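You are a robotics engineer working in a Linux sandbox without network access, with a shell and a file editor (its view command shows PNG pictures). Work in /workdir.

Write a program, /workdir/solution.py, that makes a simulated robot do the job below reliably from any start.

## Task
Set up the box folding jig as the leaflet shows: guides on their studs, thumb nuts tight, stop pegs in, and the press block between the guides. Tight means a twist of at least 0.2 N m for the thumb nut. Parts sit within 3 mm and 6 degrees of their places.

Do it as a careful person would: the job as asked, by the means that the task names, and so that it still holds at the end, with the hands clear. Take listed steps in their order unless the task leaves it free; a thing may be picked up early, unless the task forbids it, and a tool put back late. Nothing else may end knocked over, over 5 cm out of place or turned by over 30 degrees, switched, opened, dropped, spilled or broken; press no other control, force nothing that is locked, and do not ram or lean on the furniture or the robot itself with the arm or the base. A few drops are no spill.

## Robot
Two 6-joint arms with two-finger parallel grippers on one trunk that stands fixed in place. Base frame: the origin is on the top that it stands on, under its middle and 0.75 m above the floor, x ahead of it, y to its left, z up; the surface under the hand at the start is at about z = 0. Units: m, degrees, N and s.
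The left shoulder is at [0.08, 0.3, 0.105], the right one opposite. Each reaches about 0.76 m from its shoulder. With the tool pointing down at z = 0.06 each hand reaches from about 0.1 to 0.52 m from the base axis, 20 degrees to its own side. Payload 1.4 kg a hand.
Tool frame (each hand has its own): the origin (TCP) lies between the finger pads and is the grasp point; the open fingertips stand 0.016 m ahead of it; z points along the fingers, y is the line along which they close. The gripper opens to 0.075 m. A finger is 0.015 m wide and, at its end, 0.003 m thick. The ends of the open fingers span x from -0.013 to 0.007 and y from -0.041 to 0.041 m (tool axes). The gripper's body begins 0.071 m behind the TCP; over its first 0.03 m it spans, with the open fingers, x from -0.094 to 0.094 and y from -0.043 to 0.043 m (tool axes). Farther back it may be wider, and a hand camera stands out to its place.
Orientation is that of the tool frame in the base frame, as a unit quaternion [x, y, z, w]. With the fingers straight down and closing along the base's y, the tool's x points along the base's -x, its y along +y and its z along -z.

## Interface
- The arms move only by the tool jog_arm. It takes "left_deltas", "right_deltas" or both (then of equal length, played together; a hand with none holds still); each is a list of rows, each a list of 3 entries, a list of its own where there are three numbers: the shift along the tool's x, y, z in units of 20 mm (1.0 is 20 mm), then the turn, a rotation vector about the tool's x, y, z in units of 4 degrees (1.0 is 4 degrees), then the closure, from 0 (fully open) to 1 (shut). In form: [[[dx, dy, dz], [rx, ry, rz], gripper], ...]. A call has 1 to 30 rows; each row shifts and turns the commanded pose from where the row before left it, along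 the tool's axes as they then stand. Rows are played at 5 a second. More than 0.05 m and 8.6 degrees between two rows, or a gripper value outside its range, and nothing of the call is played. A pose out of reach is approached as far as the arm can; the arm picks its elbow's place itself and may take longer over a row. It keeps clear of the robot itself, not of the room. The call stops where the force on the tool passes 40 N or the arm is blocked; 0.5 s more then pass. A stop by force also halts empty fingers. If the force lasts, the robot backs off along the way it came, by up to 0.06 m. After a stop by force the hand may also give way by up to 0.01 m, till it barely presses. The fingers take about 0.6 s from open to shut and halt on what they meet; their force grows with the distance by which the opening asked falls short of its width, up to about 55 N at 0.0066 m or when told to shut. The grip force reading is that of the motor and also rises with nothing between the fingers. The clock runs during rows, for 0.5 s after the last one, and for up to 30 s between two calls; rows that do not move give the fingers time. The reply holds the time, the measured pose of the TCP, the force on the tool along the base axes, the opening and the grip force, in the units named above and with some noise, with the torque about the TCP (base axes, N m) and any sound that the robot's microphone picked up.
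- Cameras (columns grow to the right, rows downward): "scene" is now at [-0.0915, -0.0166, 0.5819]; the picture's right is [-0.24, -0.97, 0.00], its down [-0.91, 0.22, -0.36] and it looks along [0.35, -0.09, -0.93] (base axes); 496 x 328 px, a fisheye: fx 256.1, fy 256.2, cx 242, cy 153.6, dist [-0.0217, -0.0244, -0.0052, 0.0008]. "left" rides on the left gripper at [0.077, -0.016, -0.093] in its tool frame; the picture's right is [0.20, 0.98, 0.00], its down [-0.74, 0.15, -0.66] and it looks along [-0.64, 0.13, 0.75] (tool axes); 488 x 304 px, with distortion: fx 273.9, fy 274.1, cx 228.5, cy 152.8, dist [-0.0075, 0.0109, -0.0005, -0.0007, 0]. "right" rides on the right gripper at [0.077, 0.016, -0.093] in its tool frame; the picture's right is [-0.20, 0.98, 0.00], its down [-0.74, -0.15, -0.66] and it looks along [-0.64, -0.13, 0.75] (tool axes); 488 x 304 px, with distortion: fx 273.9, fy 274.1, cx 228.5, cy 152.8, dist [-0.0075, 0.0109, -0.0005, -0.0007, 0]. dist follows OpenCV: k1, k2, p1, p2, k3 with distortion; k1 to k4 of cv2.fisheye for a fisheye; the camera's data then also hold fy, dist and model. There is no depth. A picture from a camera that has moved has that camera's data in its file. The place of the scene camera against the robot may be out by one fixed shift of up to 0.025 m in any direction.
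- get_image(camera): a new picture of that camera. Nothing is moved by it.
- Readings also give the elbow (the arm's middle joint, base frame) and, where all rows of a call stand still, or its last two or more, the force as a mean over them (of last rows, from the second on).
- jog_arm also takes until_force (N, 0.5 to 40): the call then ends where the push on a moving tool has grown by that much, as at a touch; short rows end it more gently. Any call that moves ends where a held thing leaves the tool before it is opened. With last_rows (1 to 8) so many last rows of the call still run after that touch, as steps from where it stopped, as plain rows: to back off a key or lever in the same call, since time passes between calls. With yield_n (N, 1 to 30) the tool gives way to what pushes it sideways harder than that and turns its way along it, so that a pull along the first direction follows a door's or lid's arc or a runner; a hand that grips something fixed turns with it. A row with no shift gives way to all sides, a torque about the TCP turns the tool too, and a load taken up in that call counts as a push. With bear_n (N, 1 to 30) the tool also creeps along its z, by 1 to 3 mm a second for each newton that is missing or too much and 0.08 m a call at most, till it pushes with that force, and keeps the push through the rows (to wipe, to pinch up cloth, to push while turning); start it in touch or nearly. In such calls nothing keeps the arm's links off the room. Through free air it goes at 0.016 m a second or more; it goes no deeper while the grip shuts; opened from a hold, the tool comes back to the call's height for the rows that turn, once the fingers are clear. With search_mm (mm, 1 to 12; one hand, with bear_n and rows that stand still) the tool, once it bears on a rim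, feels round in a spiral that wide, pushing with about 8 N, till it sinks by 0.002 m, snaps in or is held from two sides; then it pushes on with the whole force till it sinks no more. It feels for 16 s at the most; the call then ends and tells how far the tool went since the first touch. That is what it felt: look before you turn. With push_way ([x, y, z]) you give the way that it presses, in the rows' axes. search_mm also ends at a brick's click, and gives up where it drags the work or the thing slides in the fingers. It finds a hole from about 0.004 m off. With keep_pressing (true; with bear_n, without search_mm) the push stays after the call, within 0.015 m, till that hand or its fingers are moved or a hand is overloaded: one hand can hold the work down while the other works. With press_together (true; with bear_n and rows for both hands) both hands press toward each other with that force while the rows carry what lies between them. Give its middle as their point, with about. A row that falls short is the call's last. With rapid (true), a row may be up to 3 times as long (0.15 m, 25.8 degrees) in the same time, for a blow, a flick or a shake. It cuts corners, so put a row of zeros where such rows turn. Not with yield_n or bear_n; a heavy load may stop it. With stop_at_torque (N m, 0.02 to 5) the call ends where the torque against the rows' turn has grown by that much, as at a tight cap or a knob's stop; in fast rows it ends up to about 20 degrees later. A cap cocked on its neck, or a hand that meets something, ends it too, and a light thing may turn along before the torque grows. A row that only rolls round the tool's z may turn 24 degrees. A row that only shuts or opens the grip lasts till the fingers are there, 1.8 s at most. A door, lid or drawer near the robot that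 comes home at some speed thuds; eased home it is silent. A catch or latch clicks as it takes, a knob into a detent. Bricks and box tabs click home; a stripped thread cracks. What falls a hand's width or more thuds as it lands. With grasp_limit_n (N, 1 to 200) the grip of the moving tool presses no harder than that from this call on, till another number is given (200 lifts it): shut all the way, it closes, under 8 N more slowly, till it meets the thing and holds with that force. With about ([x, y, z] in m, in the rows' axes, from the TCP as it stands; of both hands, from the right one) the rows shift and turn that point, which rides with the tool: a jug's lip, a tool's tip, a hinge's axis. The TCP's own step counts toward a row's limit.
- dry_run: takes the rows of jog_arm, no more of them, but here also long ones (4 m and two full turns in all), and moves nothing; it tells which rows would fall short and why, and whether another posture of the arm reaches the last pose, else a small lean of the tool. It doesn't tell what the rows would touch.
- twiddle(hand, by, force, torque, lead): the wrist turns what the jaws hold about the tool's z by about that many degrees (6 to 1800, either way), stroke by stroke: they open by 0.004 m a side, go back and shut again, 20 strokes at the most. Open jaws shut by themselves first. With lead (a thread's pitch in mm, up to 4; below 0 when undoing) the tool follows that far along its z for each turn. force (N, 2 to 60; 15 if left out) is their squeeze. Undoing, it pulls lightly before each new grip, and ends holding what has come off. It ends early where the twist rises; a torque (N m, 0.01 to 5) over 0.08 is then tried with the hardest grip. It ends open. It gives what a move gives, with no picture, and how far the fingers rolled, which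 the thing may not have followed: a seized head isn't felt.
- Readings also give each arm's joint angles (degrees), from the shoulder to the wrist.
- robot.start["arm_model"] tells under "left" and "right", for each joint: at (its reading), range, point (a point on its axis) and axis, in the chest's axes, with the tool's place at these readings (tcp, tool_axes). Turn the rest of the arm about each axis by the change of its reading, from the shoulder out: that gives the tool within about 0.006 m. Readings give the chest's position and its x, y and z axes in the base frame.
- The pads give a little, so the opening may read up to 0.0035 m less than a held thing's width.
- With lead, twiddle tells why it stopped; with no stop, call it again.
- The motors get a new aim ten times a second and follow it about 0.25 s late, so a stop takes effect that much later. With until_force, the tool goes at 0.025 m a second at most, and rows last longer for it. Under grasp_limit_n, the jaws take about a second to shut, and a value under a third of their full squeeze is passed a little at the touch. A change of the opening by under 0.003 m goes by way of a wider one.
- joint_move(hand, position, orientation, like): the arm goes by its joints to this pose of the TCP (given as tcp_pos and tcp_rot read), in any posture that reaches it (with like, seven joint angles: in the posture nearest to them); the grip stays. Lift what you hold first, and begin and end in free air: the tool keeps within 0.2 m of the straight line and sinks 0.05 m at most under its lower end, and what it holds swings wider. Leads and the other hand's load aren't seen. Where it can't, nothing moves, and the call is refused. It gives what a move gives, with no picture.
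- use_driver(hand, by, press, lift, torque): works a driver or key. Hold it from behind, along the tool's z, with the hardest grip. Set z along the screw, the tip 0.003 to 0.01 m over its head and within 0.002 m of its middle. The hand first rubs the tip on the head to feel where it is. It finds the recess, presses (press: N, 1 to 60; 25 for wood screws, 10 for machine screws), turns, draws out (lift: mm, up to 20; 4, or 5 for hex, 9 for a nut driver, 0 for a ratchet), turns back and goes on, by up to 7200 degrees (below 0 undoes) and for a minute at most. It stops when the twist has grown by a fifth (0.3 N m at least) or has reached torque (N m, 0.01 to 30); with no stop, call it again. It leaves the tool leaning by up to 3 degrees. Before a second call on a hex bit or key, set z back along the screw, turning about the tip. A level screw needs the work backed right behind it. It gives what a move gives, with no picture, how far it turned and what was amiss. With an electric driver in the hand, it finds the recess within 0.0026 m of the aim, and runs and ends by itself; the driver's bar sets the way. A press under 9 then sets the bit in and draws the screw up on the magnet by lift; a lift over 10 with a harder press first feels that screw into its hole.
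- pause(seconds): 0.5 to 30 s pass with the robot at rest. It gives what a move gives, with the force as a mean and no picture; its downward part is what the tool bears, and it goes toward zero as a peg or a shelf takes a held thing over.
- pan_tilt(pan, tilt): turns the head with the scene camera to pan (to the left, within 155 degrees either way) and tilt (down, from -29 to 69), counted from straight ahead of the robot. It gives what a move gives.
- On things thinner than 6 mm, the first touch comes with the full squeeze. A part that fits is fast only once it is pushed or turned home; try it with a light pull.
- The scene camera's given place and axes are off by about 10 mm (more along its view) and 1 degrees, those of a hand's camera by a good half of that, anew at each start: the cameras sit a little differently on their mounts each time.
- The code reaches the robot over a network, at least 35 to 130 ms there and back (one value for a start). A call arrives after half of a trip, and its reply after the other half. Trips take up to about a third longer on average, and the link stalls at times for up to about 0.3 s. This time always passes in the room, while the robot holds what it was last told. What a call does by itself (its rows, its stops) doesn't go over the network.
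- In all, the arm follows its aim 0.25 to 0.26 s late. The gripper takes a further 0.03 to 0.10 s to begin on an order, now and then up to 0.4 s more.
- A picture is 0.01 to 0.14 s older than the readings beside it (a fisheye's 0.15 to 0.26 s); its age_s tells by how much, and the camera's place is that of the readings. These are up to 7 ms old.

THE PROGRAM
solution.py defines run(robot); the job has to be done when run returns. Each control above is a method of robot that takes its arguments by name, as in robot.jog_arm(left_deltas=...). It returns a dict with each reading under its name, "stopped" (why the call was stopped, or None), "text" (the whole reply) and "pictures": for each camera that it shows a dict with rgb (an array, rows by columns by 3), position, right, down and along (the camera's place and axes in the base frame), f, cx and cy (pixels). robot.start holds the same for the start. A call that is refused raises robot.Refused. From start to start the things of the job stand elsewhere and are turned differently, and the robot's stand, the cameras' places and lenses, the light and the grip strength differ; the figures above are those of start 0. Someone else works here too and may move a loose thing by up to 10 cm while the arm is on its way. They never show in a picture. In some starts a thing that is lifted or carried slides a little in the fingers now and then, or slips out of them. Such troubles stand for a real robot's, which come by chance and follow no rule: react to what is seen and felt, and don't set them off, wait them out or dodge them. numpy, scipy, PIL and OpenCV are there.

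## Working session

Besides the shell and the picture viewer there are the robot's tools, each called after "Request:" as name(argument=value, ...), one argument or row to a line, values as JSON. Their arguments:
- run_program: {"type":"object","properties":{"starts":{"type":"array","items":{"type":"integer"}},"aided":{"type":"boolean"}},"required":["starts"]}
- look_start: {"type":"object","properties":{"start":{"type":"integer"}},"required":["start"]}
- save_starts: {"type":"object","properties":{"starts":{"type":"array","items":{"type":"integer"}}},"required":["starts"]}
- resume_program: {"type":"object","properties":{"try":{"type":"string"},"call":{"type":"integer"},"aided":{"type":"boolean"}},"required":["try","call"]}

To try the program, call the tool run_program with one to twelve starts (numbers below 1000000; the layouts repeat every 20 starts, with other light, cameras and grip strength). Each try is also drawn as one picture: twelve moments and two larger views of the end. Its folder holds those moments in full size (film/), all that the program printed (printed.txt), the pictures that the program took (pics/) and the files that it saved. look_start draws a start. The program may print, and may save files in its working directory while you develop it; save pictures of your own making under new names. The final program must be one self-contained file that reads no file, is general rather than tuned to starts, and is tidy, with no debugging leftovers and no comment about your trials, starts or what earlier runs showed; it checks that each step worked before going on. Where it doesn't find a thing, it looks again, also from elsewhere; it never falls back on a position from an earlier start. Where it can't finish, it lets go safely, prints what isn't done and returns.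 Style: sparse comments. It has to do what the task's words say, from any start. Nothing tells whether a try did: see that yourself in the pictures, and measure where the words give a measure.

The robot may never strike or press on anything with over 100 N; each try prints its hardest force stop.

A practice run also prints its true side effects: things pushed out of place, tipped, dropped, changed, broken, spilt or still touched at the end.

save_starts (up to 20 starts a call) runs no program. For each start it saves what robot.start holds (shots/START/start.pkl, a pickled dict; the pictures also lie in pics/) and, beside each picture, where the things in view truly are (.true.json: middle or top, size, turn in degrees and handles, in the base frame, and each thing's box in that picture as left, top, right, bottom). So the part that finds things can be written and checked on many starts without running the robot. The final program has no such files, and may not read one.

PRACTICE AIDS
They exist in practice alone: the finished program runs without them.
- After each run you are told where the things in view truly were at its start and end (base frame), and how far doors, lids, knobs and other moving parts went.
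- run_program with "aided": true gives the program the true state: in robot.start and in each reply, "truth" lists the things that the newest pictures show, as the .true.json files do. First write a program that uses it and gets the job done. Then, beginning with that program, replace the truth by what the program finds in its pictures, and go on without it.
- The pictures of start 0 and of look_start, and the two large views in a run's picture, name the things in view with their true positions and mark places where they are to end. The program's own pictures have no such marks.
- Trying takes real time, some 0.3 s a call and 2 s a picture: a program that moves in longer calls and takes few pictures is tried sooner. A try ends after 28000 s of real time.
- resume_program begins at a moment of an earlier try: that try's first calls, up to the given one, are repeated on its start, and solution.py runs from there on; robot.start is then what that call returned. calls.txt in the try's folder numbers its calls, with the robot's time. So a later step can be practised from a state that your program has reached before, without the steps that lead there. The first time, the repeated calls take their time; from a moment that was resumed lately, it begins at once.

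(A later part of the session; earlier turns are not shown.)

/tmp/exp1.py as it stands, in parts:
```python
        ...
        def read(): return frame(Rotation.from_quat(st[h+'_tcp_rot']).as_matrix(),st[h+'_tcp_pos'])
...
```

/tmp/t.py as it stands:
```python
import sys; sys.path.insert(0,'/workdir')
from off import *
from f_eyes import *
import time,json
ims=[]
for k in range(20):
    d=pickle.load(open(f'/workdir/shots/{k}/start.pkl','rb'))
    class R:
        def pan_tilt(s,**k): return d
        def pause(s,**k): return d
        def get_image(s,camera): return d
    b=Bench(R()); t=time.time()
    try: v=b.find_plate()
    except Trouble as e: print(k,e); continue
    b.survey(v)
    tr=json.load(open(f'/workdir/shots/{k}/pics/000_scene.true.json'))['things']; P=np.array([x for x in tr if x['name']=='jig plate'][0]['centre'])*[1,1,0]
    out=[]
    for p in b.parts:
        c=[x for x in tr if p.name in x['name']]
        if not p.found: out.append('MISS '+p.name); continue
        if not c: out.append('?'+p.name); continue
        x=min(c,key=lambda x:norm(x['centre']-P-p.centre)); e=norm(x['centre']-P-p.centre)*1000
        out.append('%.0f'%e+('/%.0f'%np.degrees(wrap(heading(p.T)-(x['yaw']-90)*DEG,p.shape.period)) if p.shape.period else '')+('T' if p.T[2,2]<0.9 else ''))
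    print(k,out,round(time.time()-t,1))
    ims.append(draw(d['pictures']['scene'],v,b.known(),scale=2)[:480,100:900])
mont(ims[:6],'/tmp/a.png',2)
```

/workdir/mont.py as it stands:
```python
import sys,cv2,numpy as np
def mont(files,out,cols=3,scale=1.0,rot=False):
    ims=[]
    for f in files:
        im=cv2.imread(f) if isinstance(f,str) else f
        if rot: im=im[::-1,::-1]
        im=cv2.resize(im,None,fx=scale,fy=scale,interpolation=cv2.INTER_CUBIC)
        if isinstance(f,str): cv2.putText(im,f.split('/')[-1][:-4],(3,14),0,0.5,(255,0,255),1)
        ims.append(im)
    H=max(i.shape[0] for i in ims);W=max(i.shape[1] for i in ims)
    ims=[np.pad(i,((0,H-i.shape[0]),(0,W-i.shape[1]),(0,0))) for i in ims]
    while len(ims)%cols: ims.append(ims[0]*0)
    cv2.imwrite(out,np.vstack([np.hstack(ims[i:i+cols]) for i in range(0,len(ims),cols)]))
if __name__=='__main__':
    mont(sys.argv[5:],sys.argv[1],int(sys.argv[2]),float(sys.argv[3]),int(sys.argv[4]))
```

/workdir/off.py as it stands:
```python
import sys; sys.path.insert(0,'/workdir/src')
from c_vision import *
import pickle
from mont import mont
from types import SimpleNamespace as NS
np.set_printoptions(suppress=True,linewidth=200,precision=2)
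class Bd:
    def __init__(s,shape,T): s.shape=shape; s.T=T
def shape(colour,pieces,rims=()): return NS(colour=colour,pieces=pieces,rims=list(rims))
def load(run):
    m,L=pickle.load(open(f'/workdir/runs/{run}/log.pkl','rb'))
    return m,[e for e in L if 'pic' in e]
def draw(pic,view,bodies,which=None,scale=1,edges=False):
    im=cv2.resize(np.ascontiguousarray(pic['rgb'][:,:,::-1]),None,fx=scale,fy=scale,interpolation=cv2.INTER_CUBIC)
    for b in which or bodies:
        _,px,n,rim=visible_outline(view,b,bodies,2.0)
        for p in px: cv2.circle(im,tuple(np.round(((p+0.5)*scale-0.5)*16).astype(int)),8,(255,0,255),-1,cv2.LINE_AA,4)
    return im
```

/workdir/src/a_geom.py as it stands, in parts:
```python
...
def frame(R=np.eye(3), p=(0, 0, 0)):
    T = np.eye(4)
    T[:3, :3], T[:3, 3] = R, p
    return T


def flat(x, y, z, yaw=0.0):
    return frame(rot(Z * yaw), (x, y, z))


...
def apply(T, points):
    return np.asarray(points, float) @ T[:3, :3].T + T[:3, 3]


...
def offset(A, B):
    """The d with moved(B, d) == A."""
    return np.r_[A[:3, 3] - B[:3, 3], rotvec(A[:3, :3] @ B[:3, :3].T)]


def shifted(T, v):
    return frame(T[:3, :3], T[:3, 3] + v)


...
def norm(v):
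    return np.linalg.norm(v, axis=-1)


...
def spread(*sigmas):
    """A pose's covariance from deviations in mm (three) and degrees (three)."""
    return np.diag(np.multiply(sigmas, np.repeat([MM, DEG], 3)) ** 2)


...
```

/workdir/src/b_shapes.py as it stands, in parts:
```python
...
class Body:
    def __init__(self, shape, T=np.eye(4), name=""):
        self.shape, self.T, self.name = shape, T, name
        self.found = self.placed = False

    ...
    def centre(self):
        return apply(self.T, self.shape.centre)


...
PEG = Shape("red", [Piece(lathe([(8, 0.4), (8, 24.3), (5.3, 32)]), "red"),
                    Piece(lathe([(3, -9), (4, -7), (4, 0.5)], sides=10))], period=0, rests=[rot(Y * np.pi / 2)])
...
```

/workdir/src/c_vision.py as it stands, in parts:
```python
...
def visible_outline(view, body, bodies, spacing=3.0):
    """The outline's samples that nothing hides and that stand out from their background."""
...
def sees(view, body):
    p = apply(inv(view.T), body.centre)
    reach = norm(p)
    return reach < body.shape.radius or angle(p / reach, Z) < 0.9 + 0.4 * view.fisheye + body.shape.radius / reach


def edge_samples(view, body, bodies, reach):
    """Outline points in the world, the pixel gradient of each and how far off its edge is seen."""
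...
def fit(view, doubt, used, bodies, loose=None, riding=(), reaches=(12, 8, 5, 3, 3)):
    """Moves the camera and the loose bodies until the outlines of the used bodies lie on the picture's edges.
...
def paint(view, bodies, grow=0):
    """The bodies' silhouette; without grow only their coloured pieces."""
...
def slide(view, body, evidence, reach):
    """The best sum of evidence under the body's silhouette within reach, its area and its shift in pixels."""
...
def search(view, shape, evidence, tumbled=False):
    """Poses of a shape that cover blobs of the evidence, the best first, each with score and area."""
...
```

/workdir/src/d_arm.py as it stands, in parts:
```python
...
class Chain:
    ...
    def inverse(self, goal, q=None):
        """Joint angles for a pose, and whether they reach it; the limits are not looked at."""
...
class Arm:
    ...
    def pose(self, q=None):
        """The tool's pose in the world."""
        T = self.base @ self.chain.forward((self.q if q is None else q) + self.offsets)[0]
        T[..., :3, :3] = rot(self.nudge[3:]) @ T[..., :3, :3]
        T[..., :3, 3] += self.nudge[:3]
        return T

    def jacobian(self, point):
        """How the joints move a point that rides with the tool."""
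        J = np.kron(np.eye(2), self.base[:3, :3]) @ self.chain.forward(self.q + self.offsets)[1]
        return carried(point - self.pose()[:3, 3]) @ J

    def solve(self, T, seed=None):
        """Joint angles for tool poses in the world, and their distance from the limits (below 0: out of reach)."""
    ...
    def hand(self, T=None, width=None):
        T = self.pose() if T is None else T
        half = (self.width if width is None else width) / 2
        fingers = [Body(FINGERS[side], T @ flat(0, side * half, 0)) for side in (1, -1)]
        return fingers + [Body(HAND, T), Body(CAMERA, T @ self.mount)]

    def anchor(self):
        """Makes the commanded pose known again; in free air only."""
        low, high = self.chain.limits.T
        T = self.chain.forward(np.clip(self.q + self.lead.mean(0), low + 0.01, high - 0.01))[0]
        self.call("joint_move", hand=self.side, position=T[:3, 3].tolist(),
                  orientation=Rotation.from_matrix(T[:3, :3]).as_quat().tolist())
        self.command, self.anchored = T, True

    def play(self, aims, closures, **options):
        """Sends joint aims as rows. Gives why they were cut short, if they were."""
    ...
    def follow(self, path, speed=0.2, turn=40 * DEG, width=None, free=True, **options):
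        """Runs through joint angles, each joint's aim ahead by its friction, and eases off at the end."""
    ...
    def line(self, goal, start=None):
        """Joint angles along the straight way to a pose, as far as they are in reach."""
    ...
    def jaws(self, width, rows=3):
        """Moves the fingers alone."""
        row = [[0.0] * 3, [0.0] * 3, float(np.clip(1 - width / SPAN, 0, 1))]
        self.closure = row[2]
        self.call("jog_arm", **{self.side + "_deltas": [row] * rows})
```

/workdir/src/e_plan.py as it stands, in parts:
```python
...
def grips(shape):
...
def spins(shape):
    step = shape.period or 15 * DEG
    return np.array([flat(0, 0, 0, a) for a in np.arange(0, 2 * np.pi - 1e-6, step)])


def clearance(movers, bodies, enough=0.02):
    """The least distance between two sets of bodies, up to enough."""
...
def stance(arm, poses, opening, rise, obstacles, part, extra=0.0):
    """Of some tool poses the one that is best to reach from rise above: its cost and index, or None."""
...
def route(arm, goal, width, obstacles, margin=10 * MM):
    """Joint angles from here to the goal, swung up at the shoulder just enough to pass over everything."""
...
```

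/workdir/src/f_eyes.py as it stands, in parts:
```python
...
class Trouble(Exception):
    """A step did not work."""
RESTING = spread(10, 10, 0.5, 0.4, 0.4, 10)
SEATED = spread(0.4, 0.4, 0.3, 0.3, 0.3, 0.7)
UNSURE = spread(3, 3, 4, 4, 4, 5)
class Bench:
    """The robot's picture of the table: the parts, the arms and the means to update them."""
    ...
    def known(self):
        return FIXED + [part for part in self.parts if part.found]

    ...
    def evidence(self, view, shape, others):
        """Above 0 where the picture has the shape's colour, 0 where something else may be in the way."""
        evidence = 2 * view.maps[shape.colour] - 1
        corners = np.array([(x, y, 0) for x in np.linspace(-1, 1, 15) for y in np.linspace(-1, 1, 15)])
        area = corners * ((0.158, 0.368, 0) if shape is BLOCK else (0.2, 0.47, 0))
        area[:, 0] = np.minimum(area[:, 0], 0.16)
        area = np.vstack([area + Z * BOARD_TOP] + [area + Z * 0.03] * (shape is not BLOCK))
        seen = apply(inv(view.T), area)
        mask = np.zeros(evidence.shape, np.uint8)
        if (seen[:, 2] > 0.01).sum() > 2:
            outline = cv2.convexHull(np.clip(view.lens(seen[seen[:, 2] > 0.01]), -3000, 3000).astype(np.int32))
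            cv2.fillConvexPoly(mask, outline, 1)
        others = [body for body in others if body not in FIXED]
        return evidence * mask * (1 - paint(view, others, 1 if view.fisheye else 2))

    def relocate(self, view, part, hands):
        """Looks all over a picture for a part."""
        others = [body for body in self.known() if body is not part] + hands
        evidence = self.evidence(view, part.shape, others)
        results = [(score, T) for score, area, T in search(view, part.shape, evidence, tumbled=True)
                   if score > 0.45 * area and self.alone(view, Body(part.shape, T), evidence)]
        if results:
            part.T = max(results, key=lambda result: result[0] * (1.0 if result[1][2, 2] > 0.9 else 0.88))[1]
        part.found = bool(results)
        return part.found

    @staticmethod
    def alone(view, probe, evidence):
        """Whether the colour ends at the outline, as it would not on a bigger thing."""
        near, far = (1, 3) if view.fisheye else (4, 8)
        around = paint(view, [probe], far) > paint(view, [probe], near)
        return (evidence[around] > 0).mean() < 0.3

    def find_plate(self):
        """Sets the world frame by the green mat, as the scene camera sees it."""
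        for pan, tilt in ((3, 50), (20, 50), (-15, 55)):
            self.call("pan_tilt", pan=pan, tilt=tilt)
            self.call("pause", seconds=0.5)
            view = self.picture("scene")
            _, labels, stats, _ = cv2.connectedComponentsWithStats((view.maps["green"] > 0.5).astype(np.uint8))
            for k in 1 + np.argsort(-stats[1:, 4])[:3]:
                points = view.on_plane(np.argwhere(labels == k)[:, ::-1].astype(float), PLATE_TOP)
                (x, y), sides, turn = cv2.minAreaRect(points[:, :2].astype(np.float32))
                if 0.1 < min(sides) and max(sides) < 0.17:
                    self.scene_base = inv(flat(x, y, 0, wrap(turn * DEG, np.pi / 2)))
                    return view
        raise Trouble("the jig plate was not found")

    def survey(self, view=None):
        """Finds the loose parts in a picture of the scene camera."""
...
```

View /tmp/a.png

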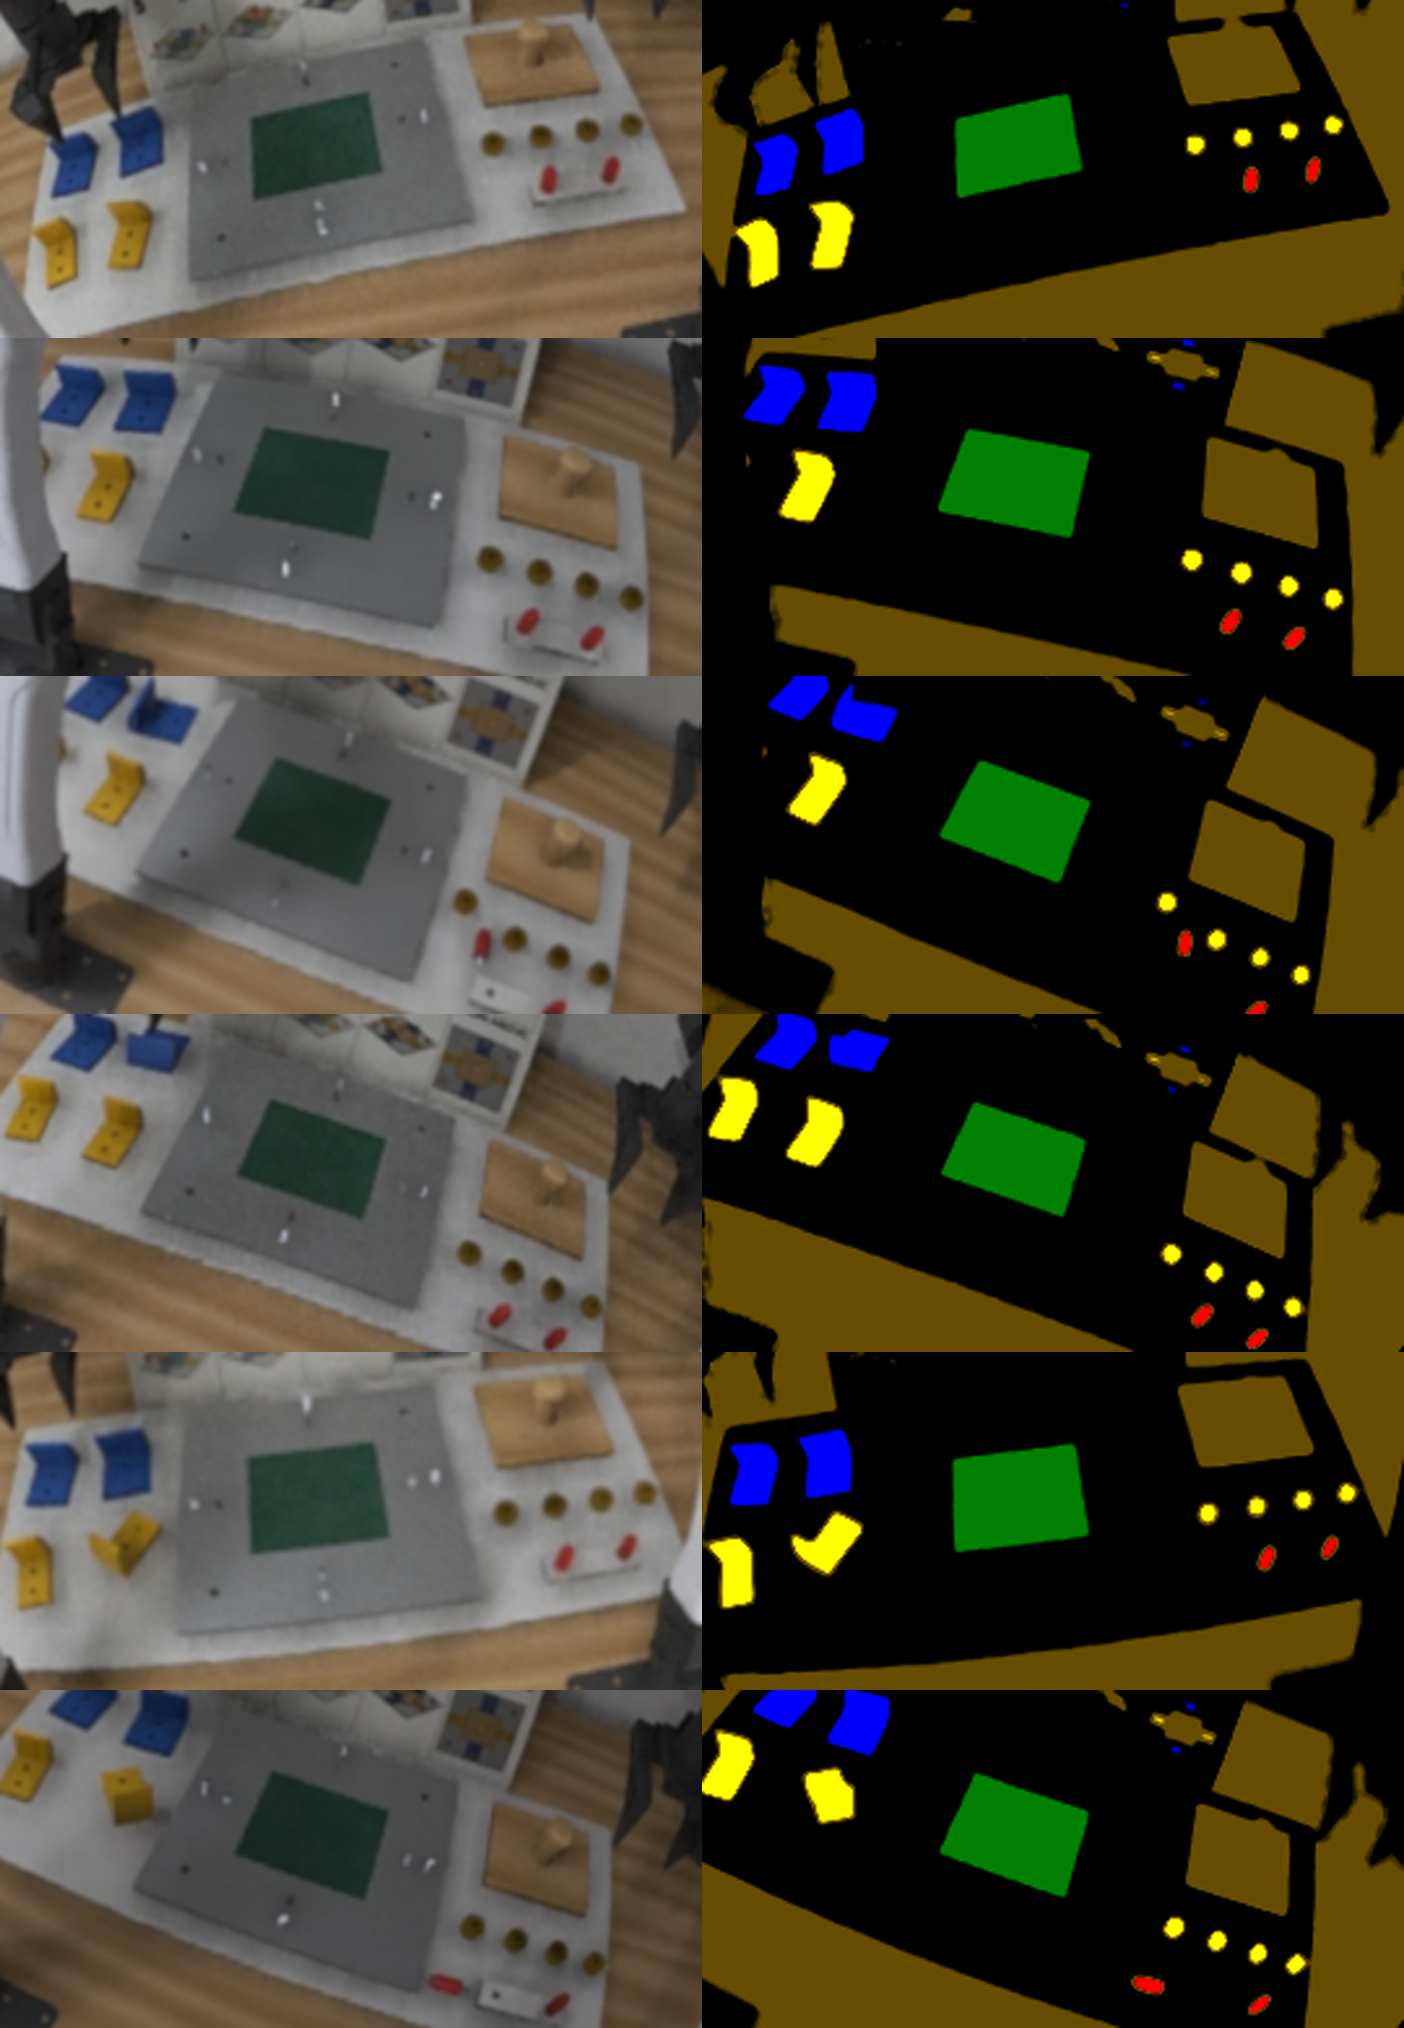

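```bash
cd /workdir; python - <<'E'
s=open('src/f_eyes.py').read()
a=s.index("    def relocate"); b=s.index("    @staticmethod")
s=s[:a]+'''    def relocate(self, view, part, hands):
        """Looks all over a picture for a part."""
        others = [body for body in self.known() if body is not part] + hands
        evidence = self.evidence(view, part.shape, others)
        tried, best, camera = [], 0.0, view.T
        for score, area, T in search(view, part.shape, evidence, tumbled=part.shape is PEG or not view.fisheye):
            probe = Body(part.shape, T)
            fresh = all(norm(offset(T, other) * np.repeat([30, 2], 3)) > 0.8 for other in tried)
            if len(tried) < 6 and fresh and score > 0.4 * area and self.alone(view, probe, evidence):
                tried.append(T)
                _, tally = fit(view, spread(*[0.01] * 6), [probe], others + [probe], {probe: ROUGH},
                               reaches=(4, 3, 3) if view.fisheye else (12, 7, 4, 3))
                view.T = camera
                samples, fitting = tally.get(probe, (0, 0))
                merit = slide(view, probe, evidence, 1)[0] * fitting / (samples + 1) * (1 if T[2, 2] > 0.9 else 0.9)
                if merit > best and fitting > (0.4 if view.fisheye else 0.6) * samples:
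                    best, part.T = merit, probe.T
        part.found, part.rough = best > 0, view.fisheye
        return part.found

'''+s[b:]
s=s.replace("evidence = 2 * view.maps[shape.colour] - 1","evidence = 2 * cv2.dilate(np.minimum(2 * view.maps[shape.colour], 1), np.ones((3, 3))) - 1")
s=s.replace("SEATED =","ROUGH = spread(10, 10, 2, 1, 1, 10)\nSEATED =").replace("paint(view, others, 1 if view.fisheye else 2)","paint(view, others, 2)").replace("near, far = (1, 3) if view.fisheye else (4, 8)","near, far = (2, 4) if view.fisheye else (5, 9)")
open('src/f_eyes.py','w').write(s)
E
sed -i 's/self.found = self.placed = False/self.found = self.placed = self.rough = False/' src/b_shapes.py; python /tmp/t.py
```

```text
0 ['2/1', '3/-2', '4/-0', '4/0', '4/0', '4', 'MISS thumb nut', 'MISS thumb nut', 'MISS thumb nut', '4', '4'] 0.6
1 ['2/0', '1/0', '4/-2', '3/1', '3/-0', 'MISS thumb nut', 'MISS thumb nut', 'MISS thumb nut', 'MISS thumb nut', '3', 'MISS stop peg'] 0.6
2 ['1/0', '3/-2', '3/0', '3/-1', '3/0', 'MISS thumb nut', 'MISS thumb nut', 'MISS thumb nut', 'MISS thumb nut', '4', '4'] 0.6
3 ['1/-1', '2/0', '2/0', 'MISS yellow guide', '3/-0', '2', '2', '2', '485', '3', '3'] 0.6
4 ['2/2', '3/1', '3/1', 'MISS yellow guide', '4/-0', '3', 'MISS thumb nut', 'MISS thumb nut', 'MISS thumb nut', '3', '3'] 0.5
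5 ['3/1', '2/-0', '3/-1', 'MISS yellow guide', '3/-0', 'MISS thumb nut', 'MISS thumb nut', 'MISS thumb nut', 'MISS thumb nut', '4', '4T'] 0.5
6 ['1/0', '2/-1', '3/0', '2/1', '3/-0', 'MISS thumb nut', 'MISS thumb nut', 'MISS thumb nut', 'MISS thumb nut', '4', '4'] 0.7
7 ['1/2', '2/-2', '3/0', '3/-1', '3/-0', 'MISS thumb nut', 'MISS thumb nut', 'MISS thumb nut', 'MISS thumb nut', '3', '3'] 0.6
8 ['1/0', '2/1', '2/1', '2/1', '3/0', '2', '2', '2', 'MISS thumb nut', '3', '3'] 0.7
9 ['3/0', '2/0', '4/-4', '4/1', '2/0', '2', '2', '3', 'MISS thumb nut', '3', '3'] 0.7
10 ['2/2', '2/-1', '4/-1', '4/-1', '3/-0', 'MISS thumb nut', 'MISS thumb nut', 'MISS thumb nut', 'MISS thumb nut', '4', '4'] 0.7
11 ['2/-0', '2/-1', '1/1', 'MISS yellow guide', '3/-0', '2', '2', '2', 'MISS thumb nut', '3', '3'] 0.6
12 ['2/1', '2/-1', '3/0', '3/-1', '3/0', '2', 'MISS thumb nut', 'MISS thumb nut', 'MISS thumb nut', '3', '3'] 1.0
13 ['2/3', '2/-1', '3/-2', '3/1', '3/-0', '2', 'MISS thumb nut', 'MISS thumb nut', 'MISS thumb nut', '3', '3'] 0.7
14 ['2/-0', '2/-0', '3/-0', '3/1', '3/0', '2', 'MISS thumb nut', 'MISS thumb nut', 'MISS thumb nut', '3', '3'] 0.6
15 ['2/1', '3/3', '3/0', '4/-2', '3/0', 'MISS thumb nut', 'MISS thumb nut', 'MISS thumb nut', 'MISS thumb nut', '4', '3'] 0.6
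16 ['3/1', '3/-0', '4/1', '3/-0', '3/-0', '3', '3', '3', '3', '4T', '3'] 0.7
17 ['2/0', '2/-1', '2/-0', 'MISS yellow guide', '4/-0', 'MISS thumb nut', 'MISS thumb nut', 'MISS thumb nut', 'MISS thumb nut', '4', '3'] 0.6
18 ['2/-0', '2/0', '2/0', '3/-0', '3/1', 'MISS thumb nut', 'MISS thumb nut', 'MISS thumb nut', 'MISS thumb nut', '3', '2'] 0.6
19 ['1/2', '1/0', '4/0', '3/-3', '3/-0', '3', 'MISS thumb nut', 'MISS thumb nut', 'MISS thumb nut', '4', '3'] 0.7
```

```bash
cd /workdir; cat > /tmp/t2.py <<'E'
import sys; sys.path.insert(0,'/workdir')
from off import *
from f_eyes import *
for k in (1,2,5,18):
    d=pickle.load(open(f'/workdir/shots/{k}/start.pkl','rb'))
    class R:
        def pan_tilt(s,**k): return d
        def pause(s,**k): return d
        def get_image(s,camera): return d
    b=Bench(R()); v=b.find_plate(); b.survey(v)
    O=[x for x in b.known() if x.shape is not NUT]
    ev=b.evidence(v,NUT,O)
    for sc,ar,T in search(v,NUT,ev):
        p=Body(NUT,T); al=b.alone(v,p,ev); _,t=fit(v,spread(*[0.01]*6),[p],O+[p],{p:ROUGH},reaches=(4,3,3))
        print(k,round(sc),ar,al,list(t.values()),p.T[:3,3]*1000,edge_samples(v,p,O+[p],3)[2])
E
python /tmp/t2.py
```

```text
1 26 75 True [[10, np.int64(9)]] [ -50.54 -343.81    7.87] [ 0.09 -0.53 -0.05  0.17 -0.03 -0.25 -0.11 -0.08  0.03   nan]
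1 24 83 True [[12, np.int64(10)]] [ -38.35 -188.76    7.97] [ 0.06 -0.1  -0.05 -0.04 -0.42 -0.1  -0.19 -0.24 -0.26 -0.02   nan   nan]
1 17 84 True [[12, np.int64(10)]] [ -49.87 -239.79    7.96] [ 0.02 -0.08  0.11  0.03 -0.16 -0.03 -0.17 -0.27 -0.04 -0.18   nan   nan]
1 13 82 True [[11, np.int64(10)]] [ -50.25 -292.19    7.94] [-0.07 -0.1  -0.05 -0.01 -0.05 -0.31 -0.16 -0.12 -0.14 -0.05   nan]
2 35 90 True [[12, np.int64(11)]] [ -50.7  -240.24    7.96] [  nan -0.11 -0.07 -0.04 -0.15  0.1  -0.09 -0.01 -0.05  0.01  0.22 -0.51]
2 34 96 True [[13, np.int64(11)]] [ -57.42 -179.35    7.94] [-0.02  0.02 -0.06 -0.12  0.04 -0.01 -0.02 -0.08  0.01 -0.14 -0.01   nan   nan]
2 26 88 True [[12, np.int64(10)]] [ -50.68 -344.16    7.92] [ 0.01 -0.44 -0.02  0.   -0.16 -0.05 -0.25 -0.07 -0.2   0.09   nan   nan]
2 24 89 True [[11, np.int64(11)]] [ -50.53 -292.38    7.88] [-0.01 -0.11 -0.07  0.09 -0.17 -0.23 -0.18  0.02 -0.14 -0.1  -0.24]
5 28 96 True [[13, np.int64(12)]] [ -50.1 -240.5    7.9] [ 0.04 -0.05 -0.05 -0.18 -0.21  0.02 -0.25 -0.05 -0.06 -0.08 -0.09 -0.28   nan]
5 26 94 True [[13, np.int64(11)]] [ -31.04 -178.4     7.94] [-0.2   0.03 -0.03 -0.07 -0.13 -0.08 -0.18 -0.03 -0.08 -0.17 -0.11   nan   nan]
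5 20 86 True [[12, np.int64(10)]] [ -50.48 -344.97    7.99] [-0.06 -0.29 -0.04  0.08 -0.1  -0.02 -0.17  0.   -0.15 -0.04   nan   nan]
5 18 91 True [[12, np.int64(10)]] [ -50.07 -292.92    7.97] [ 0.09 -0.05 -0.1  -0.02 -0.13 -0.27 -0.1   0.06 -0.05 -0.18   nan   nan]
18 24 89 True [[12, np.int64(10)]] [ -49.41 -344.5     7.9 ] [-0.14 -0.76 -0.09 -0.08 -0.06 -0.24 -0.24 -0.   -0.21 -0.22   nan   nan]
18 23 93 True [[11, np.int64(10)]] [ -49.37 -292.05    7.94] [ 0.02 -0.19  0.03  0.04 -0.09 -0.08 -0.14  0.11 -0.1  -0.     nan]
18 19 102 True [[13, np.int64(11)]] [ -49.91 -187.68    7.95] [ 0.05 -0.04 -0.02  0.08 -0.07 -0.39 -0.28  0.16  0.03  0.01  0.07   nan   nan]
18 16 97 True [[13, np.int64(11)]] [ -49.13 -240.02    7.87] [-0.18 -0.03  0.11 -0.01 -0.15 -0.28 -0.24 -0.07 -0.15 -0.13 -0.17   nan   nan]
```

```bash
cd /workdir; python - <<'E'
s=open('src/f_eyes.py').read()
s=s.replace("score > 0.4 * area and","score > (0.4 - slack) * area and").replace("tried, best, camera = [], 0.0, view.T","tried, best, camera, slack = [], 0.0, view.T, 0.5 * view.fisheye")
s=s.replace("merit = slide(view, probe, evidence, 1)[0] * fitting / (samples + 1) * (1 if T[2, 2] > 0.9 else 0.9)","score = slide(view, probe, evidence, 1)[0] + slack * area\n                merit = score * fitting / (samples + 1) * (1 if T[2, 2] > 0.9 else 0.9)")
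open('src/f_eyes.py','w').write(s)
E
python /tmp/t.py | cut -c1-150
cat > src/g_job.py <<'E'
from f_eyes import *  # build: drop


# ---------------------------------------------------------------- the job

def log(*a):  # build: drop
    pass  # build: drop


class Job(Bench):
    def start(self):
        view = self.find_plate()
        self.arms = [Arm(self.call, side, self.robot.start, self.scene_base) for side in ("left", "right")]
        self.left, self.right = self.arms
        for arm in self.arms:
            arm.anchor()
            arm.follow([arm.q - 3 * DEG * np.eye(6)[1], self.parking(arm)])
        self.survey()

    @staticmethod
    def parking(arm):
        side = 1 if arm.side == "left" else -1
        return arm.chain.inverse(frame(rot(Z * side * 0.5) @ DOWN, (0.28, side * 0.43, 0.135)))[0]

    def travel(self, arm, q, width=None, **options):
        """Goes to joint angles over whatever is in the way."""
        span = arm.width if width is None else max(arm.width, width)
        stopped = arm.follow(route(arm, q, span, self.obstacles(arm.held)), width=width, **options)
        if stopped:
            raise Trouble(stopped)

    def viewpoint(self, arm, point, distance=0.095, roll=None):
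        """Joint angles from which the hand's camera sees a point well."""
        choices = [(yaw, tilt) for yaw in np.arange(-180, 180, 15) for tilt in (0, 10, -10, 20, 30)]
        poses = np.array([frame(rot(Z * yaw * DEG) @ rot(-Y * tilt * DEG) @ DOWN, point) @ flat(0.012, 0, -distance)
                          for yaw, tilt in choices])
        q, room = arm.solve(poses)
        roll = arm.q[5] if roll is None else roll
        costs = (np.array(choices)[:, 1] / 15) ** 2 + (q[:, 5] - roll) ** 2 * 3
        for k in np.argsort(costs):
            if room[k] > 2 * DEG and clearance(arm.hand(poses[k], SPAN), self.obstacles(arm.held)) > 12 * MM:
                return q[k]
        raise Trouble("no view of a place")

    def calibrate(self, arm):
        """Learns the arm's errors from a few views of the mat."""
        for n, (roll, width) in enumerate(((-1.2, SPAN), (0.0, 0.03), (1.2, 0.055))):
            roll *= 1 if arm is self.left else -1
            q = self.viewpoint(arm, MAT.centre, 0.11 - 0.01 * n, roll)
            arm.follow([q], width=width)
            self.look(arm, reaches=(60, 45, 30, 20, 12, 8, 5, 3, 3) if n < 2 else (30, 20, 12, 8, 5, 3, 3))

    def choose(self, arm, part, target):
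        """The best grip for taking a part and setting it at a target: cost, grip, turn at the part, goal."""
        obstacles, turns, best = self.obstacles(part), spins(part.shape), None
        for grip in sorted(grips(part.shape), key=lambda grip: grip.cost):
            if best and grip.cost >= best[0]:
                break
            take = stance(arm, part.T @ turns @ grip.T, grip.opening, 20 * MM, obstacles, part)
            give = take and stance(arm, target @ turns @ grip.T, grip.width + 8 * MM, 26 * MM, obstacles,
                                   Body(part.shape, target))
            if give and (not best or grip.cost + take[0] + give[0] < best[0]):
                best = grip.cost + take[0] + give[0], grip, turns[take[1]], target @ turns[give[1]]
        return best

    def above(self, arm, T, rise):
        """Joint angles that put the tool about rise over a pose."""
        path = arm.line(shifted(T, Z * rise), arm.solve(T)[0])
        short = T[2, 3] + rise - arm.pose(path[-1])[2, 3]
        return path[-1] - np.eye(6)[1] * short / norm((inv(arm.base) @ T)[:2, 3] - arm.chain.points[0, :2])

    def reach(self, arm, goal, tolerance=1.2 * MM, tries=3, speed=0.08):
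        """Goes straight to a tool pose and corrects what the friction leaves."""
        for _ in range(tries):
            if arm.follow(arm.line(goal), speed):
                raise Trouble("the arm was stopped")
            miss = offset(goal, arm.pose())
            if norm(miss[:3] * (1, 1, 0.7)) < tolerance:
                break

    def pick(self, arm, part, target):
        for _ in range(4):
            plan = self.choose(arm, part, target)
            if not plan:
                raise Trouble("no grip")
            _, grip, turn, goal = plan
            top = apply(part.T, part.shape.points)[:, 2].max()
            T = part.T @ turn @ grip.T
            q = self.above(arm, T, top + 24 * MM - T[2, 3])
            log("plan", part.name, plan[0], np.degrees(q))  # build: drop
            self.travel(arm, q, grip.opening)
            before = part.T
            self.look(arm)
            if part.found and norm(offset(part.T, before) * np.repeat([1 / 0.012, 1 / 0.2], 3)) < 1:
                break
        self.reach(arm, part.T @ turn @ grip.T)
        self.look(arm)
        miss = offset(part.T @ turn @ grip.T, arm.pose())
        log("at part", miss)  # build: drop
        if norm(miss[:3]) > 2 * MM:
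            self.reach(arm, part.T @ turn @ grip.T)
        arm.jaws(0.0)
        log("width", arm.width)  # build: drop
        part.T = part.T @ turn
        arm.held, arm.grip = part, inv(arm.pose()) @ part.T
        arm.follow(arm.line(shifted(arm.pose(), Z * 15 * MM)), 0.08)
        return grip, goal

    def trim(self, arm, point, aim, tolerance=0.3 * MM):
        """Brings a point of the held part over an aim by the wrist's joints alone."""
        for _ in range(4):
            here = apply(arm.held.T, point)
            miss = (aim - here)[:2]
            log("trim", miss * 1000)  # build: drop
            if norm(miss) < tolerance:
                break
            step = np.r_[0, 0, 0, np.linalg.solve(arm.jacobian(here)[:2, 3:5], miss), 0]
            arm.follow([arm.q + step])

    def sink(self, arm, depth):
        """Lowers the tool by the shoulder alone."""
        rate = arm.jacobian(arm.pose()[:3, 3])[2, 1]
        return arm.follow([arm.q - np.eye(6)[1] * depth / rate], 0.03, free=False)

    def insert(self, arm, goal, entry, point=np.zeros(3)):
        """Puts the held part into a fit that begins at the height entry over the goal."""
        part = arm.held
        self.travel(arm, self.above(arm, goal @ inv(arm.grip), entry + 12 * MM))
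        self.look(arm)
        for attempt in range(5):
            self.reach(arm, shifted(goal, Z * (entry + 3.5 * MM)) @ inv(arm.grip), 2 * MM)
            for _ in range(3):
                self.look(arm)
                here = apply(part.T, point)
                drift = arm.jacobian(here)[:3, 1]
                aim = apply(goal, point) + Z * entry
                aim = aim + drift / drift[2] * (here[2] - aim[2])
                log("hover", offset(part.T, goal), "grip", arm.grip[:3, 3] * 1000)  # build: drop
                if norm((aim - here)[:2]) < 0.5 * MM:
                    break
                self.trim(arm, point, aim)
            self.sink(arm, part.T[2, 3] - goal[2, 3] - entry + 8 * MM)
            log("sunk", offset(part.T, goal), arm.force)  # build: drop
            if part.T[2, 3] - goal[2, 3] < entry - 2.5 * MM:
                return True
        return False

    def seat(self, arm, goal):
        for _ in range(2):
            arm.follow(arm.line(shifted(goal, -Z * 4 * MM) @ inv(arm.grip)), 0.03, free=False)
            log("seat", offset(arm.held.T, goal), arm.force)  # build: drop
            if arm.held.T[2, 3] - goal[2, 3] < 1.5 * MM:
                break

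    def release(self, arm, grip, rise):
        arm.play([arm.q + arm.lead.mean(0)], [arm.closure])
        part, arm.held = arm.held, None
        arm.jaws(grip.width + 9 * MM)
        arm.follow(arm.line(shifted(arm.pose(), Z * rise)), 0.08)

    def mount_guide(self, colour, stud):
        arm = self.left
        x, y, yaw = STUDS[stud]
        target = flat(x * MM, y * MM, PLATE_TOP, yaw)
        parts = [part for part in self.parts if part.shape is GUIDES[colour] and part.found and not part.placed]
        part = min(parts, key=lambda part: (self.choose(arm, part, target) or [99])[0])
        grip, goal = self.pick(arm, part, target)
        self.insert(arm, goal, STUD_TOP - PLATE_TOP)
        self.seat(arm, goal)
        self.release(arm, grip, 40 * MM)
        self.look(arm, unsure=part)
        log("placed", offset(part.T, goal))  # build: drop
        part.T, part.placed = goal, True
E
cat > harness.py <<'E'
"""Development wrapper: logs, overlays and snapshots."""
import sys, pickle, time, os, traceback
sys.path.insert(0,'/workdir/src')
import g_job
from g_job import *
np.set_printoptions(suppress=True,linewidth=220,precision=2)
S=type('S',(),dict(n=0,t=0.,pics=0,REC=[],truth=None,save=True))
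def fmt(a):
    if isinstance(a,np.ndarray) and a.shape==(6,) and np.abs(a[:3]).max()<0.2: return str(a*np.repeat([1000,57.3],3))
    if isinstance(a,(float,np.floating)): return '%.4g'%a
    return str(a)
def log(*a): print('[%d %.0fs]'%(S.n,S.t),*map(fmt,a),flush=True)
for m in list(sys.modules.values()):
    if getattr(m,'__file__',None) and '/workdir/src' in m.__file__: m.log=log
class Proxy:
    def __init__(s,r): s.r=r; s.start=r.start; s.Refused=r.Refused
    def __getattr__(s,name):
        def f(**k):
            S.n+=1
            out=getattr(s.r,name)(**k); S.t=out.get('time_s',S.t); S.REC.append((name,k,out))
            if out.get('truth'): S.truth=out['truth']
            extra=[l for l in out.get('text','').split('\n') if not l.startswith(('time_s','left_','right_','chest','head pan','left joints','right joints'))]
            if name!='get_image' and (extra or out.get('stopped')): log('TEXT',name,out.get('stopped'),extra)
            return out
        return f
def overlay(job,view,bodies,tag):
    raw=[o for n,k,o in S.REC if n=='get_image'][-1]['pictures']; raw=list(raw.values())[0]['rgb']
    im=cv2.resize(np.ascontiguousarray(raw[:,:,::-1]),None,fx=1.5,fy=1.5,interpolation=cv2.INTER_CUBIC)
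    bodies=[b for b in bodies if sees(view,b)]
    for b in bodies:
        for p in visible_outline(view,b,bodies,3.0)[1]: cv2.circle(im,tuple(np.round(((p+0.5)*1.5-0.5)*16).astype(int)),7,(255,0,255),-1,cv2.LINE_AA,4)
    cv2.putText(im,'%d %s'%(S.n,tag),(4,18),0,0.6,(255,0,255),2)
    cv2.imwrite('v%04d.jpg'%S.n,im,[1,90])
_look=Bench.look; _survey=Bench.survey
def look(s,arm,*a,**k):
    before=arm.pose(); pk=pickle.dumps(state(s)); r=_look(s,arm,*a,**k); S.LOOK.append((S.n,arm.side,pk,a,{x:y for x,y in k.items() if x!='unsure'},arm.q.copy(),s.view.T.copy()))
    log('  look',arm.side,offset(arm.pose(),before),' '.join('%s %d/%d'%(b.name.replace(' guide','').replace('thumb ',''),t[1],t[0]) for b,t in s.tally.items() if t[0]>5),*['LOST '+p.name for p in s.parts if not p.found])
    if S.save: overlay(s,s.view,s.known()+arm.hand()[:2],arm.side)
    return r
def survey(s,*a,**k):
    v=_survey(s,*a,**k); log('survey',[(p.name[:6],np.round(p.centre[:2]*1000).tolist()) if p.found else 'LOST '+p.name for p in s.parts if not p.placed])
    if S.save: overlay(s,v,s.known(),'scene')
    return v
S.LOOK=[]
Bench.look=look; Bench.survey=survey
def state(job):
    return dict(n=S.n,scene=job.scene_base,parts=[{k:v for k,v in p.__dict__.items() if k!='shape'} for p in job.parts],
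        arms=[{k:(job.parts.index(v) if k=='held' and v else v) for k,v in a.__dict__.items() if k!='call'} for a in job.arms],
        more={k:v for k,v in job.__dict__.items() if k not in('robot','arms','parts','left','right','view','tally','scene_base')})
def restore(job,st):
    job.scene_base=st['scene']; S.n=st['n']; job.arms=[]; job.__dict__.update(st['more'])
    for p,d in zip(job.parts,st['parts']): p.__dict__.update(d)
    for d in st['arms']:
        a=Arm.__new__(Arm); a.__dict__.update(d); a.call=job.call
        if a.held is not None: a.held=job.parts[a.held]
        job.arms.append(a)
    job.left,job.right=job.arms
def snap(job,tag):
    pickle.dump(state(job),open('snap_%04d.pkl'%S.n,'wb')); log('SNAP',tag)
def dev(robot,body,resume=None):
    job=Job(Proxy(robot)); t=time.time()
    try:
        if resume: restore(job,pickle.load(open(resume,'rb')))
        body(job)
    except Exception: traceback.print_exc(file=sys.stdout)
    log('END real %.0f cpu %.0f'%(time.time()-t,time.process_time()))
    pickle.dump((dict(robot.start),S.REC,S.LOOK),open('rec.pkl','wb'))
E
cat > solution.py <<'E'
import sys; sys.path.insert(0,'/workdir')
from harness import *
def body(j):
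    j.start(); j.calibrate(j.left); snap(j,'cal')
    for c,s in (('blue','near'),('blue','far'),('yellow','left'),('yellow','right')):
        j.mount_guide(c,s); snap(j,s)
    j.travel(j.left,j.parking(j.left)); j.calibrate(j.right); snap(j,'calr')
def run(robot): dev(robot,body)
E
cat > /tmp/t3.py <<'E'
import sys; sys.path.insert(0,'/workdir')
from harness import *
S.save=False
d=pickle.load(open('/workdir/shots/7/start.pkl','rb'))
class R:
    start=d; Refused=ValueError
    def __getattr__(s,n): return lambda **k: d
j=Job(Proxy(R())); j.start(); arm=j.left
print(np.degrees(j.parking(arm)),np.degrees(j.parking(j.right)))
for a in j.arms:
  for r in (-1.2,0,1.2): print(np.degrees(j.viewpoint(a,MAT.centre,0.11,r)))
for c,s in (('blue','near'),('blue','far'),('yellow','left'),('yellow','right')):
    x,y,yaw=STUDS[s]; T=flat(x*MM,y*MM,PLATE_TOP,yaw)
    for p in j.parts:
        if p.shape is GUIDES[c]:
            t=time.time(); b=j.choose(arm,p,T); print(s,b and (b[0],b[1].cost,np.degrees(arm.solve(p.T@b[1].T)[0]),np.degrees(arm.solve(T@b[1].T)[0])),time.time()-t)
t=time.time(); print(np.degrees(route(arm,arm.solve(shifted(T@b[1].T,Z*0.05))[0],0.03,j.obstacles())),time.time()-t)
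E
python /tmp/t3.py
```

```text
0 ['2/1', '3/-2', '4/-0', '4/-1', '4/0', '3', '3', '4', '3', '4', '4'] 0.7
1 ['2/0', '1/0', '4/-2', '3/1', '3/-0', '3', '2', '2', '3', '3', '3'] 0.7
2 ['1/0', '3/-2', '3/0', '3/-1', '3/0', '3', '3', '3', '3', '4', '4'] 0.8
3 ['1/-1', '2/0', '2/0', 'MISS yellow guide', '3/-0', '2', '2', '2', '2', '3', '3'] 0.7
4 ['2/2', '3/1', '3/1', 'MISS yellow guide', '3/-0', '3', '3', '3', '3', '3', '3'] 0.6
5 ['3/1', '2/-1', '3/-1', 'MISS yellow guide', '3/-0', '3', '2', '3', '3', '4', '4T'] 0.6
6 ['1/0', '2/1', '3/0', '2/1', '3/-0', '3', '2', '3', '3', '4', '4'] 0.7
7 ['1/2', '2/-0', '3/0', '3/-1', '3/-0', '2', '2', '2', '2', '3', '3'] 0.7
8 ['1/0', '2/1', '2/1', '2/1', '3/0', '2', '2', '2', '2', '3', '3'] 0.8
9 ['3/0', '2/0', '4/-4', '4/1', '2/0', '2', '3', '2', '2', '3', '3'] 0.7
10 ['2/2', '3/1', '4/-1', '4/-1', '3/-0', '3', '2', '3', '3', '4', '4'] 0.7
11 ['2/-0', '2/1', '1/1', 'MISS yellow guide', '3/-0', '2', '2', '2', '2', '3', '3'] 0.7
12 ['2/1', '2/1', '3/0', '3/-1', '3/0', '3', '3', '2', '2', '3', '3'] 0.7
13 ['2/3', '2/0', '3/-2', '3/1', '3/-0', '2', '2', '2', '2', '3', '3'] 0.7
14 ['2/-0', '2/-0', '3/-0', '3/1', '3/0', '2', '2', '2', '2', '3', '3'] 0.7
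15 ['2/1', '3/3', '3/0', '4/-2', '3/0', '2', '3', '3', '3', '4', '3'] 0.7
16 ['3/1', '3/-0', '4/-1', '3/-0', '3/-0', '3', '3', '3', '3', '4T', '3'] 0.7
17 ['2/0', '2/-1', '2/-0', 'MISS yellow guide', '4/-0', '2', '3', '3', '3', '4', '3'] 0.6
18 ['2/-0', '2/0', '2/0', '3/-0', '3/1', '2', '2', '2', '2', '3', '2'] 0.7
19 ['1/2', '1/0', '4/0', '3/-3', '3/-0', '3', '3', '3', '3', '4', '3'] 0.7
[8 0s] survey [('blue g', [72.0, 201.0]), ('blue g', [67.0, 310.0]), ('yellow', [-60.0, 210.0]), ('yellow', [-60.0, 313.0]), ('press ', [67.0, -261.0]), ('thumb ', [-50.0, -188.0]), ('thumb ', [-50.0, -344.0]), ('thumb ', [-50.0, -292.0]), ('thumb ', [-50.0, -240.0]), ('stop p', [-118.0, -228.0]), ('stop p', [-118.0, -294.0])]
[-30.31   5.91  96.06  78.01  90.    -1.67] [-30.33   5.92  96.06  78.01  90.    -1.67]
[ 34.43  28.8   66.84  80.99  80.57 -70.27]
[36.9  23.87 74.3  71.89 91.2   6.82]
[38.79 28.57 67.19 80.58 99.31 68.52]
[ 40.65  42.11  47.14  81.8   72.04 -62.96]
[47.93 27.79 70.96 61.26 90.99  2.73]
[ 53.71  37.27  55.47  75.08 105.99  51.97]
near (np.float64(0.5744292158867527), 0.0, array([ 11.03,  39.44,  72.32,  68.28,  90.06, -74.41]), array([ 48.09,  26.84,  89.49,  63.66,  90.  , -41.88])) 0.05468559265136719
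near (np.float64(0.6714442582901786), 0.0, array([ -2.75,  34.16,  81.01,  64.73,  90.06, -98.91]), array([ 48.09,  26.84,  89.49,  63.66,  90.  , -41.88])) 0.04940605163574219
far (np.float64(1.017445944828975), 0.36, array([  4.49,  37.13,  74.64,  70.16, 101.91,  99.25]), array([ 32.19,  45.21,  58.4 ,  69.92,  79.87, -57.21])) 0.08078145980834961
far (np.float64(0.9176293272651949), 0.36, array([ -9.47,  35.4 ,  77.54,  63.67, 101.59,  74.04]), array([ 32.19,  45.21,  58.4 ,  69.92,  79.87, -57.21])) 0.07638382911682129
left (np.float64(0.587657681193026), 0.0, array([ -1.68,   8.94, 116.22,  54.78,  90.21,  85.42]), array([23.93, 31.32, 82.69, 65.98, 90.  , 23.96])) 0.055732011795043945
left (np.float64(0.5523417442200945), 0.0, array([-22.03,  11.9 , 112.7 ,  55.36,  90.22,  75.83]), array([23.93, 31.32, 82.69, 65.98, 90.  , 23.96])) 0.049102067947387695
right (np.float64(0.8315254981207076), 0.09, array([ 11.71,   8.94, 115.26,  54.87,  84.28, -81.15]), array([42.36, 48.84, 52.44, 74.27, 94.04, 42.23])) 0.07826614379882812
right (np.float64(0.871355998740561), 0.09, array([ -9.12,   9.72, 114.37,  56.05,  84.22, -91.26]), array([42.36, 48.84, 52.44, 74.27, 94.04, 42.23])) 0.06876730918884277
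[[ 0.53 24.86 75.02 79.86 88.85  0.98]
 [ 2.99 26.49 72.61 80.39 89.16  3.41]
 [ 5.45 28.12 70.2  80.93 89.46  5.84]
 [ 7.91 29.75 67.79 81.46 89.77  8.26]
 [10.37 31.39 65.38 81.99 90.07 10.69]
 [12.83 33.02 62.97 82.52 90.38 13.12]
 [15.29 34.65 60.56 83.06 90.68 15.54]
 [17.76 36.28 58.15 83.59 90.99 17.97]
 [20.22 37.91 55.74 84.12 91.29 20.39]
 [22.68 39.54 53.33 84.65 91.6  22.82]
 [25.14 41.17 50.92 85.18 91.9  25.25]
 [27.6  42.8  48.51 85.72 92.21 27.67]
 [30.06 44.43 46.1  86.25 92.51 30.1 ]
 [32.52 46.06 43.69 86.78 92.82 32.53]
 [34.98 47.69 41.28 87.31 93.12 34.95]
 [37.44 49.32 38.87 87.85 93.43 37.38]
 [39.9  50.95 36.46 88.38 93.73 39.81]
 [42.36 52.58 34.05 88.91 94.04 42.23]
 [42.36 52.58 34.05 88.91 94.04 42.23]] 0.020828962326049805
```

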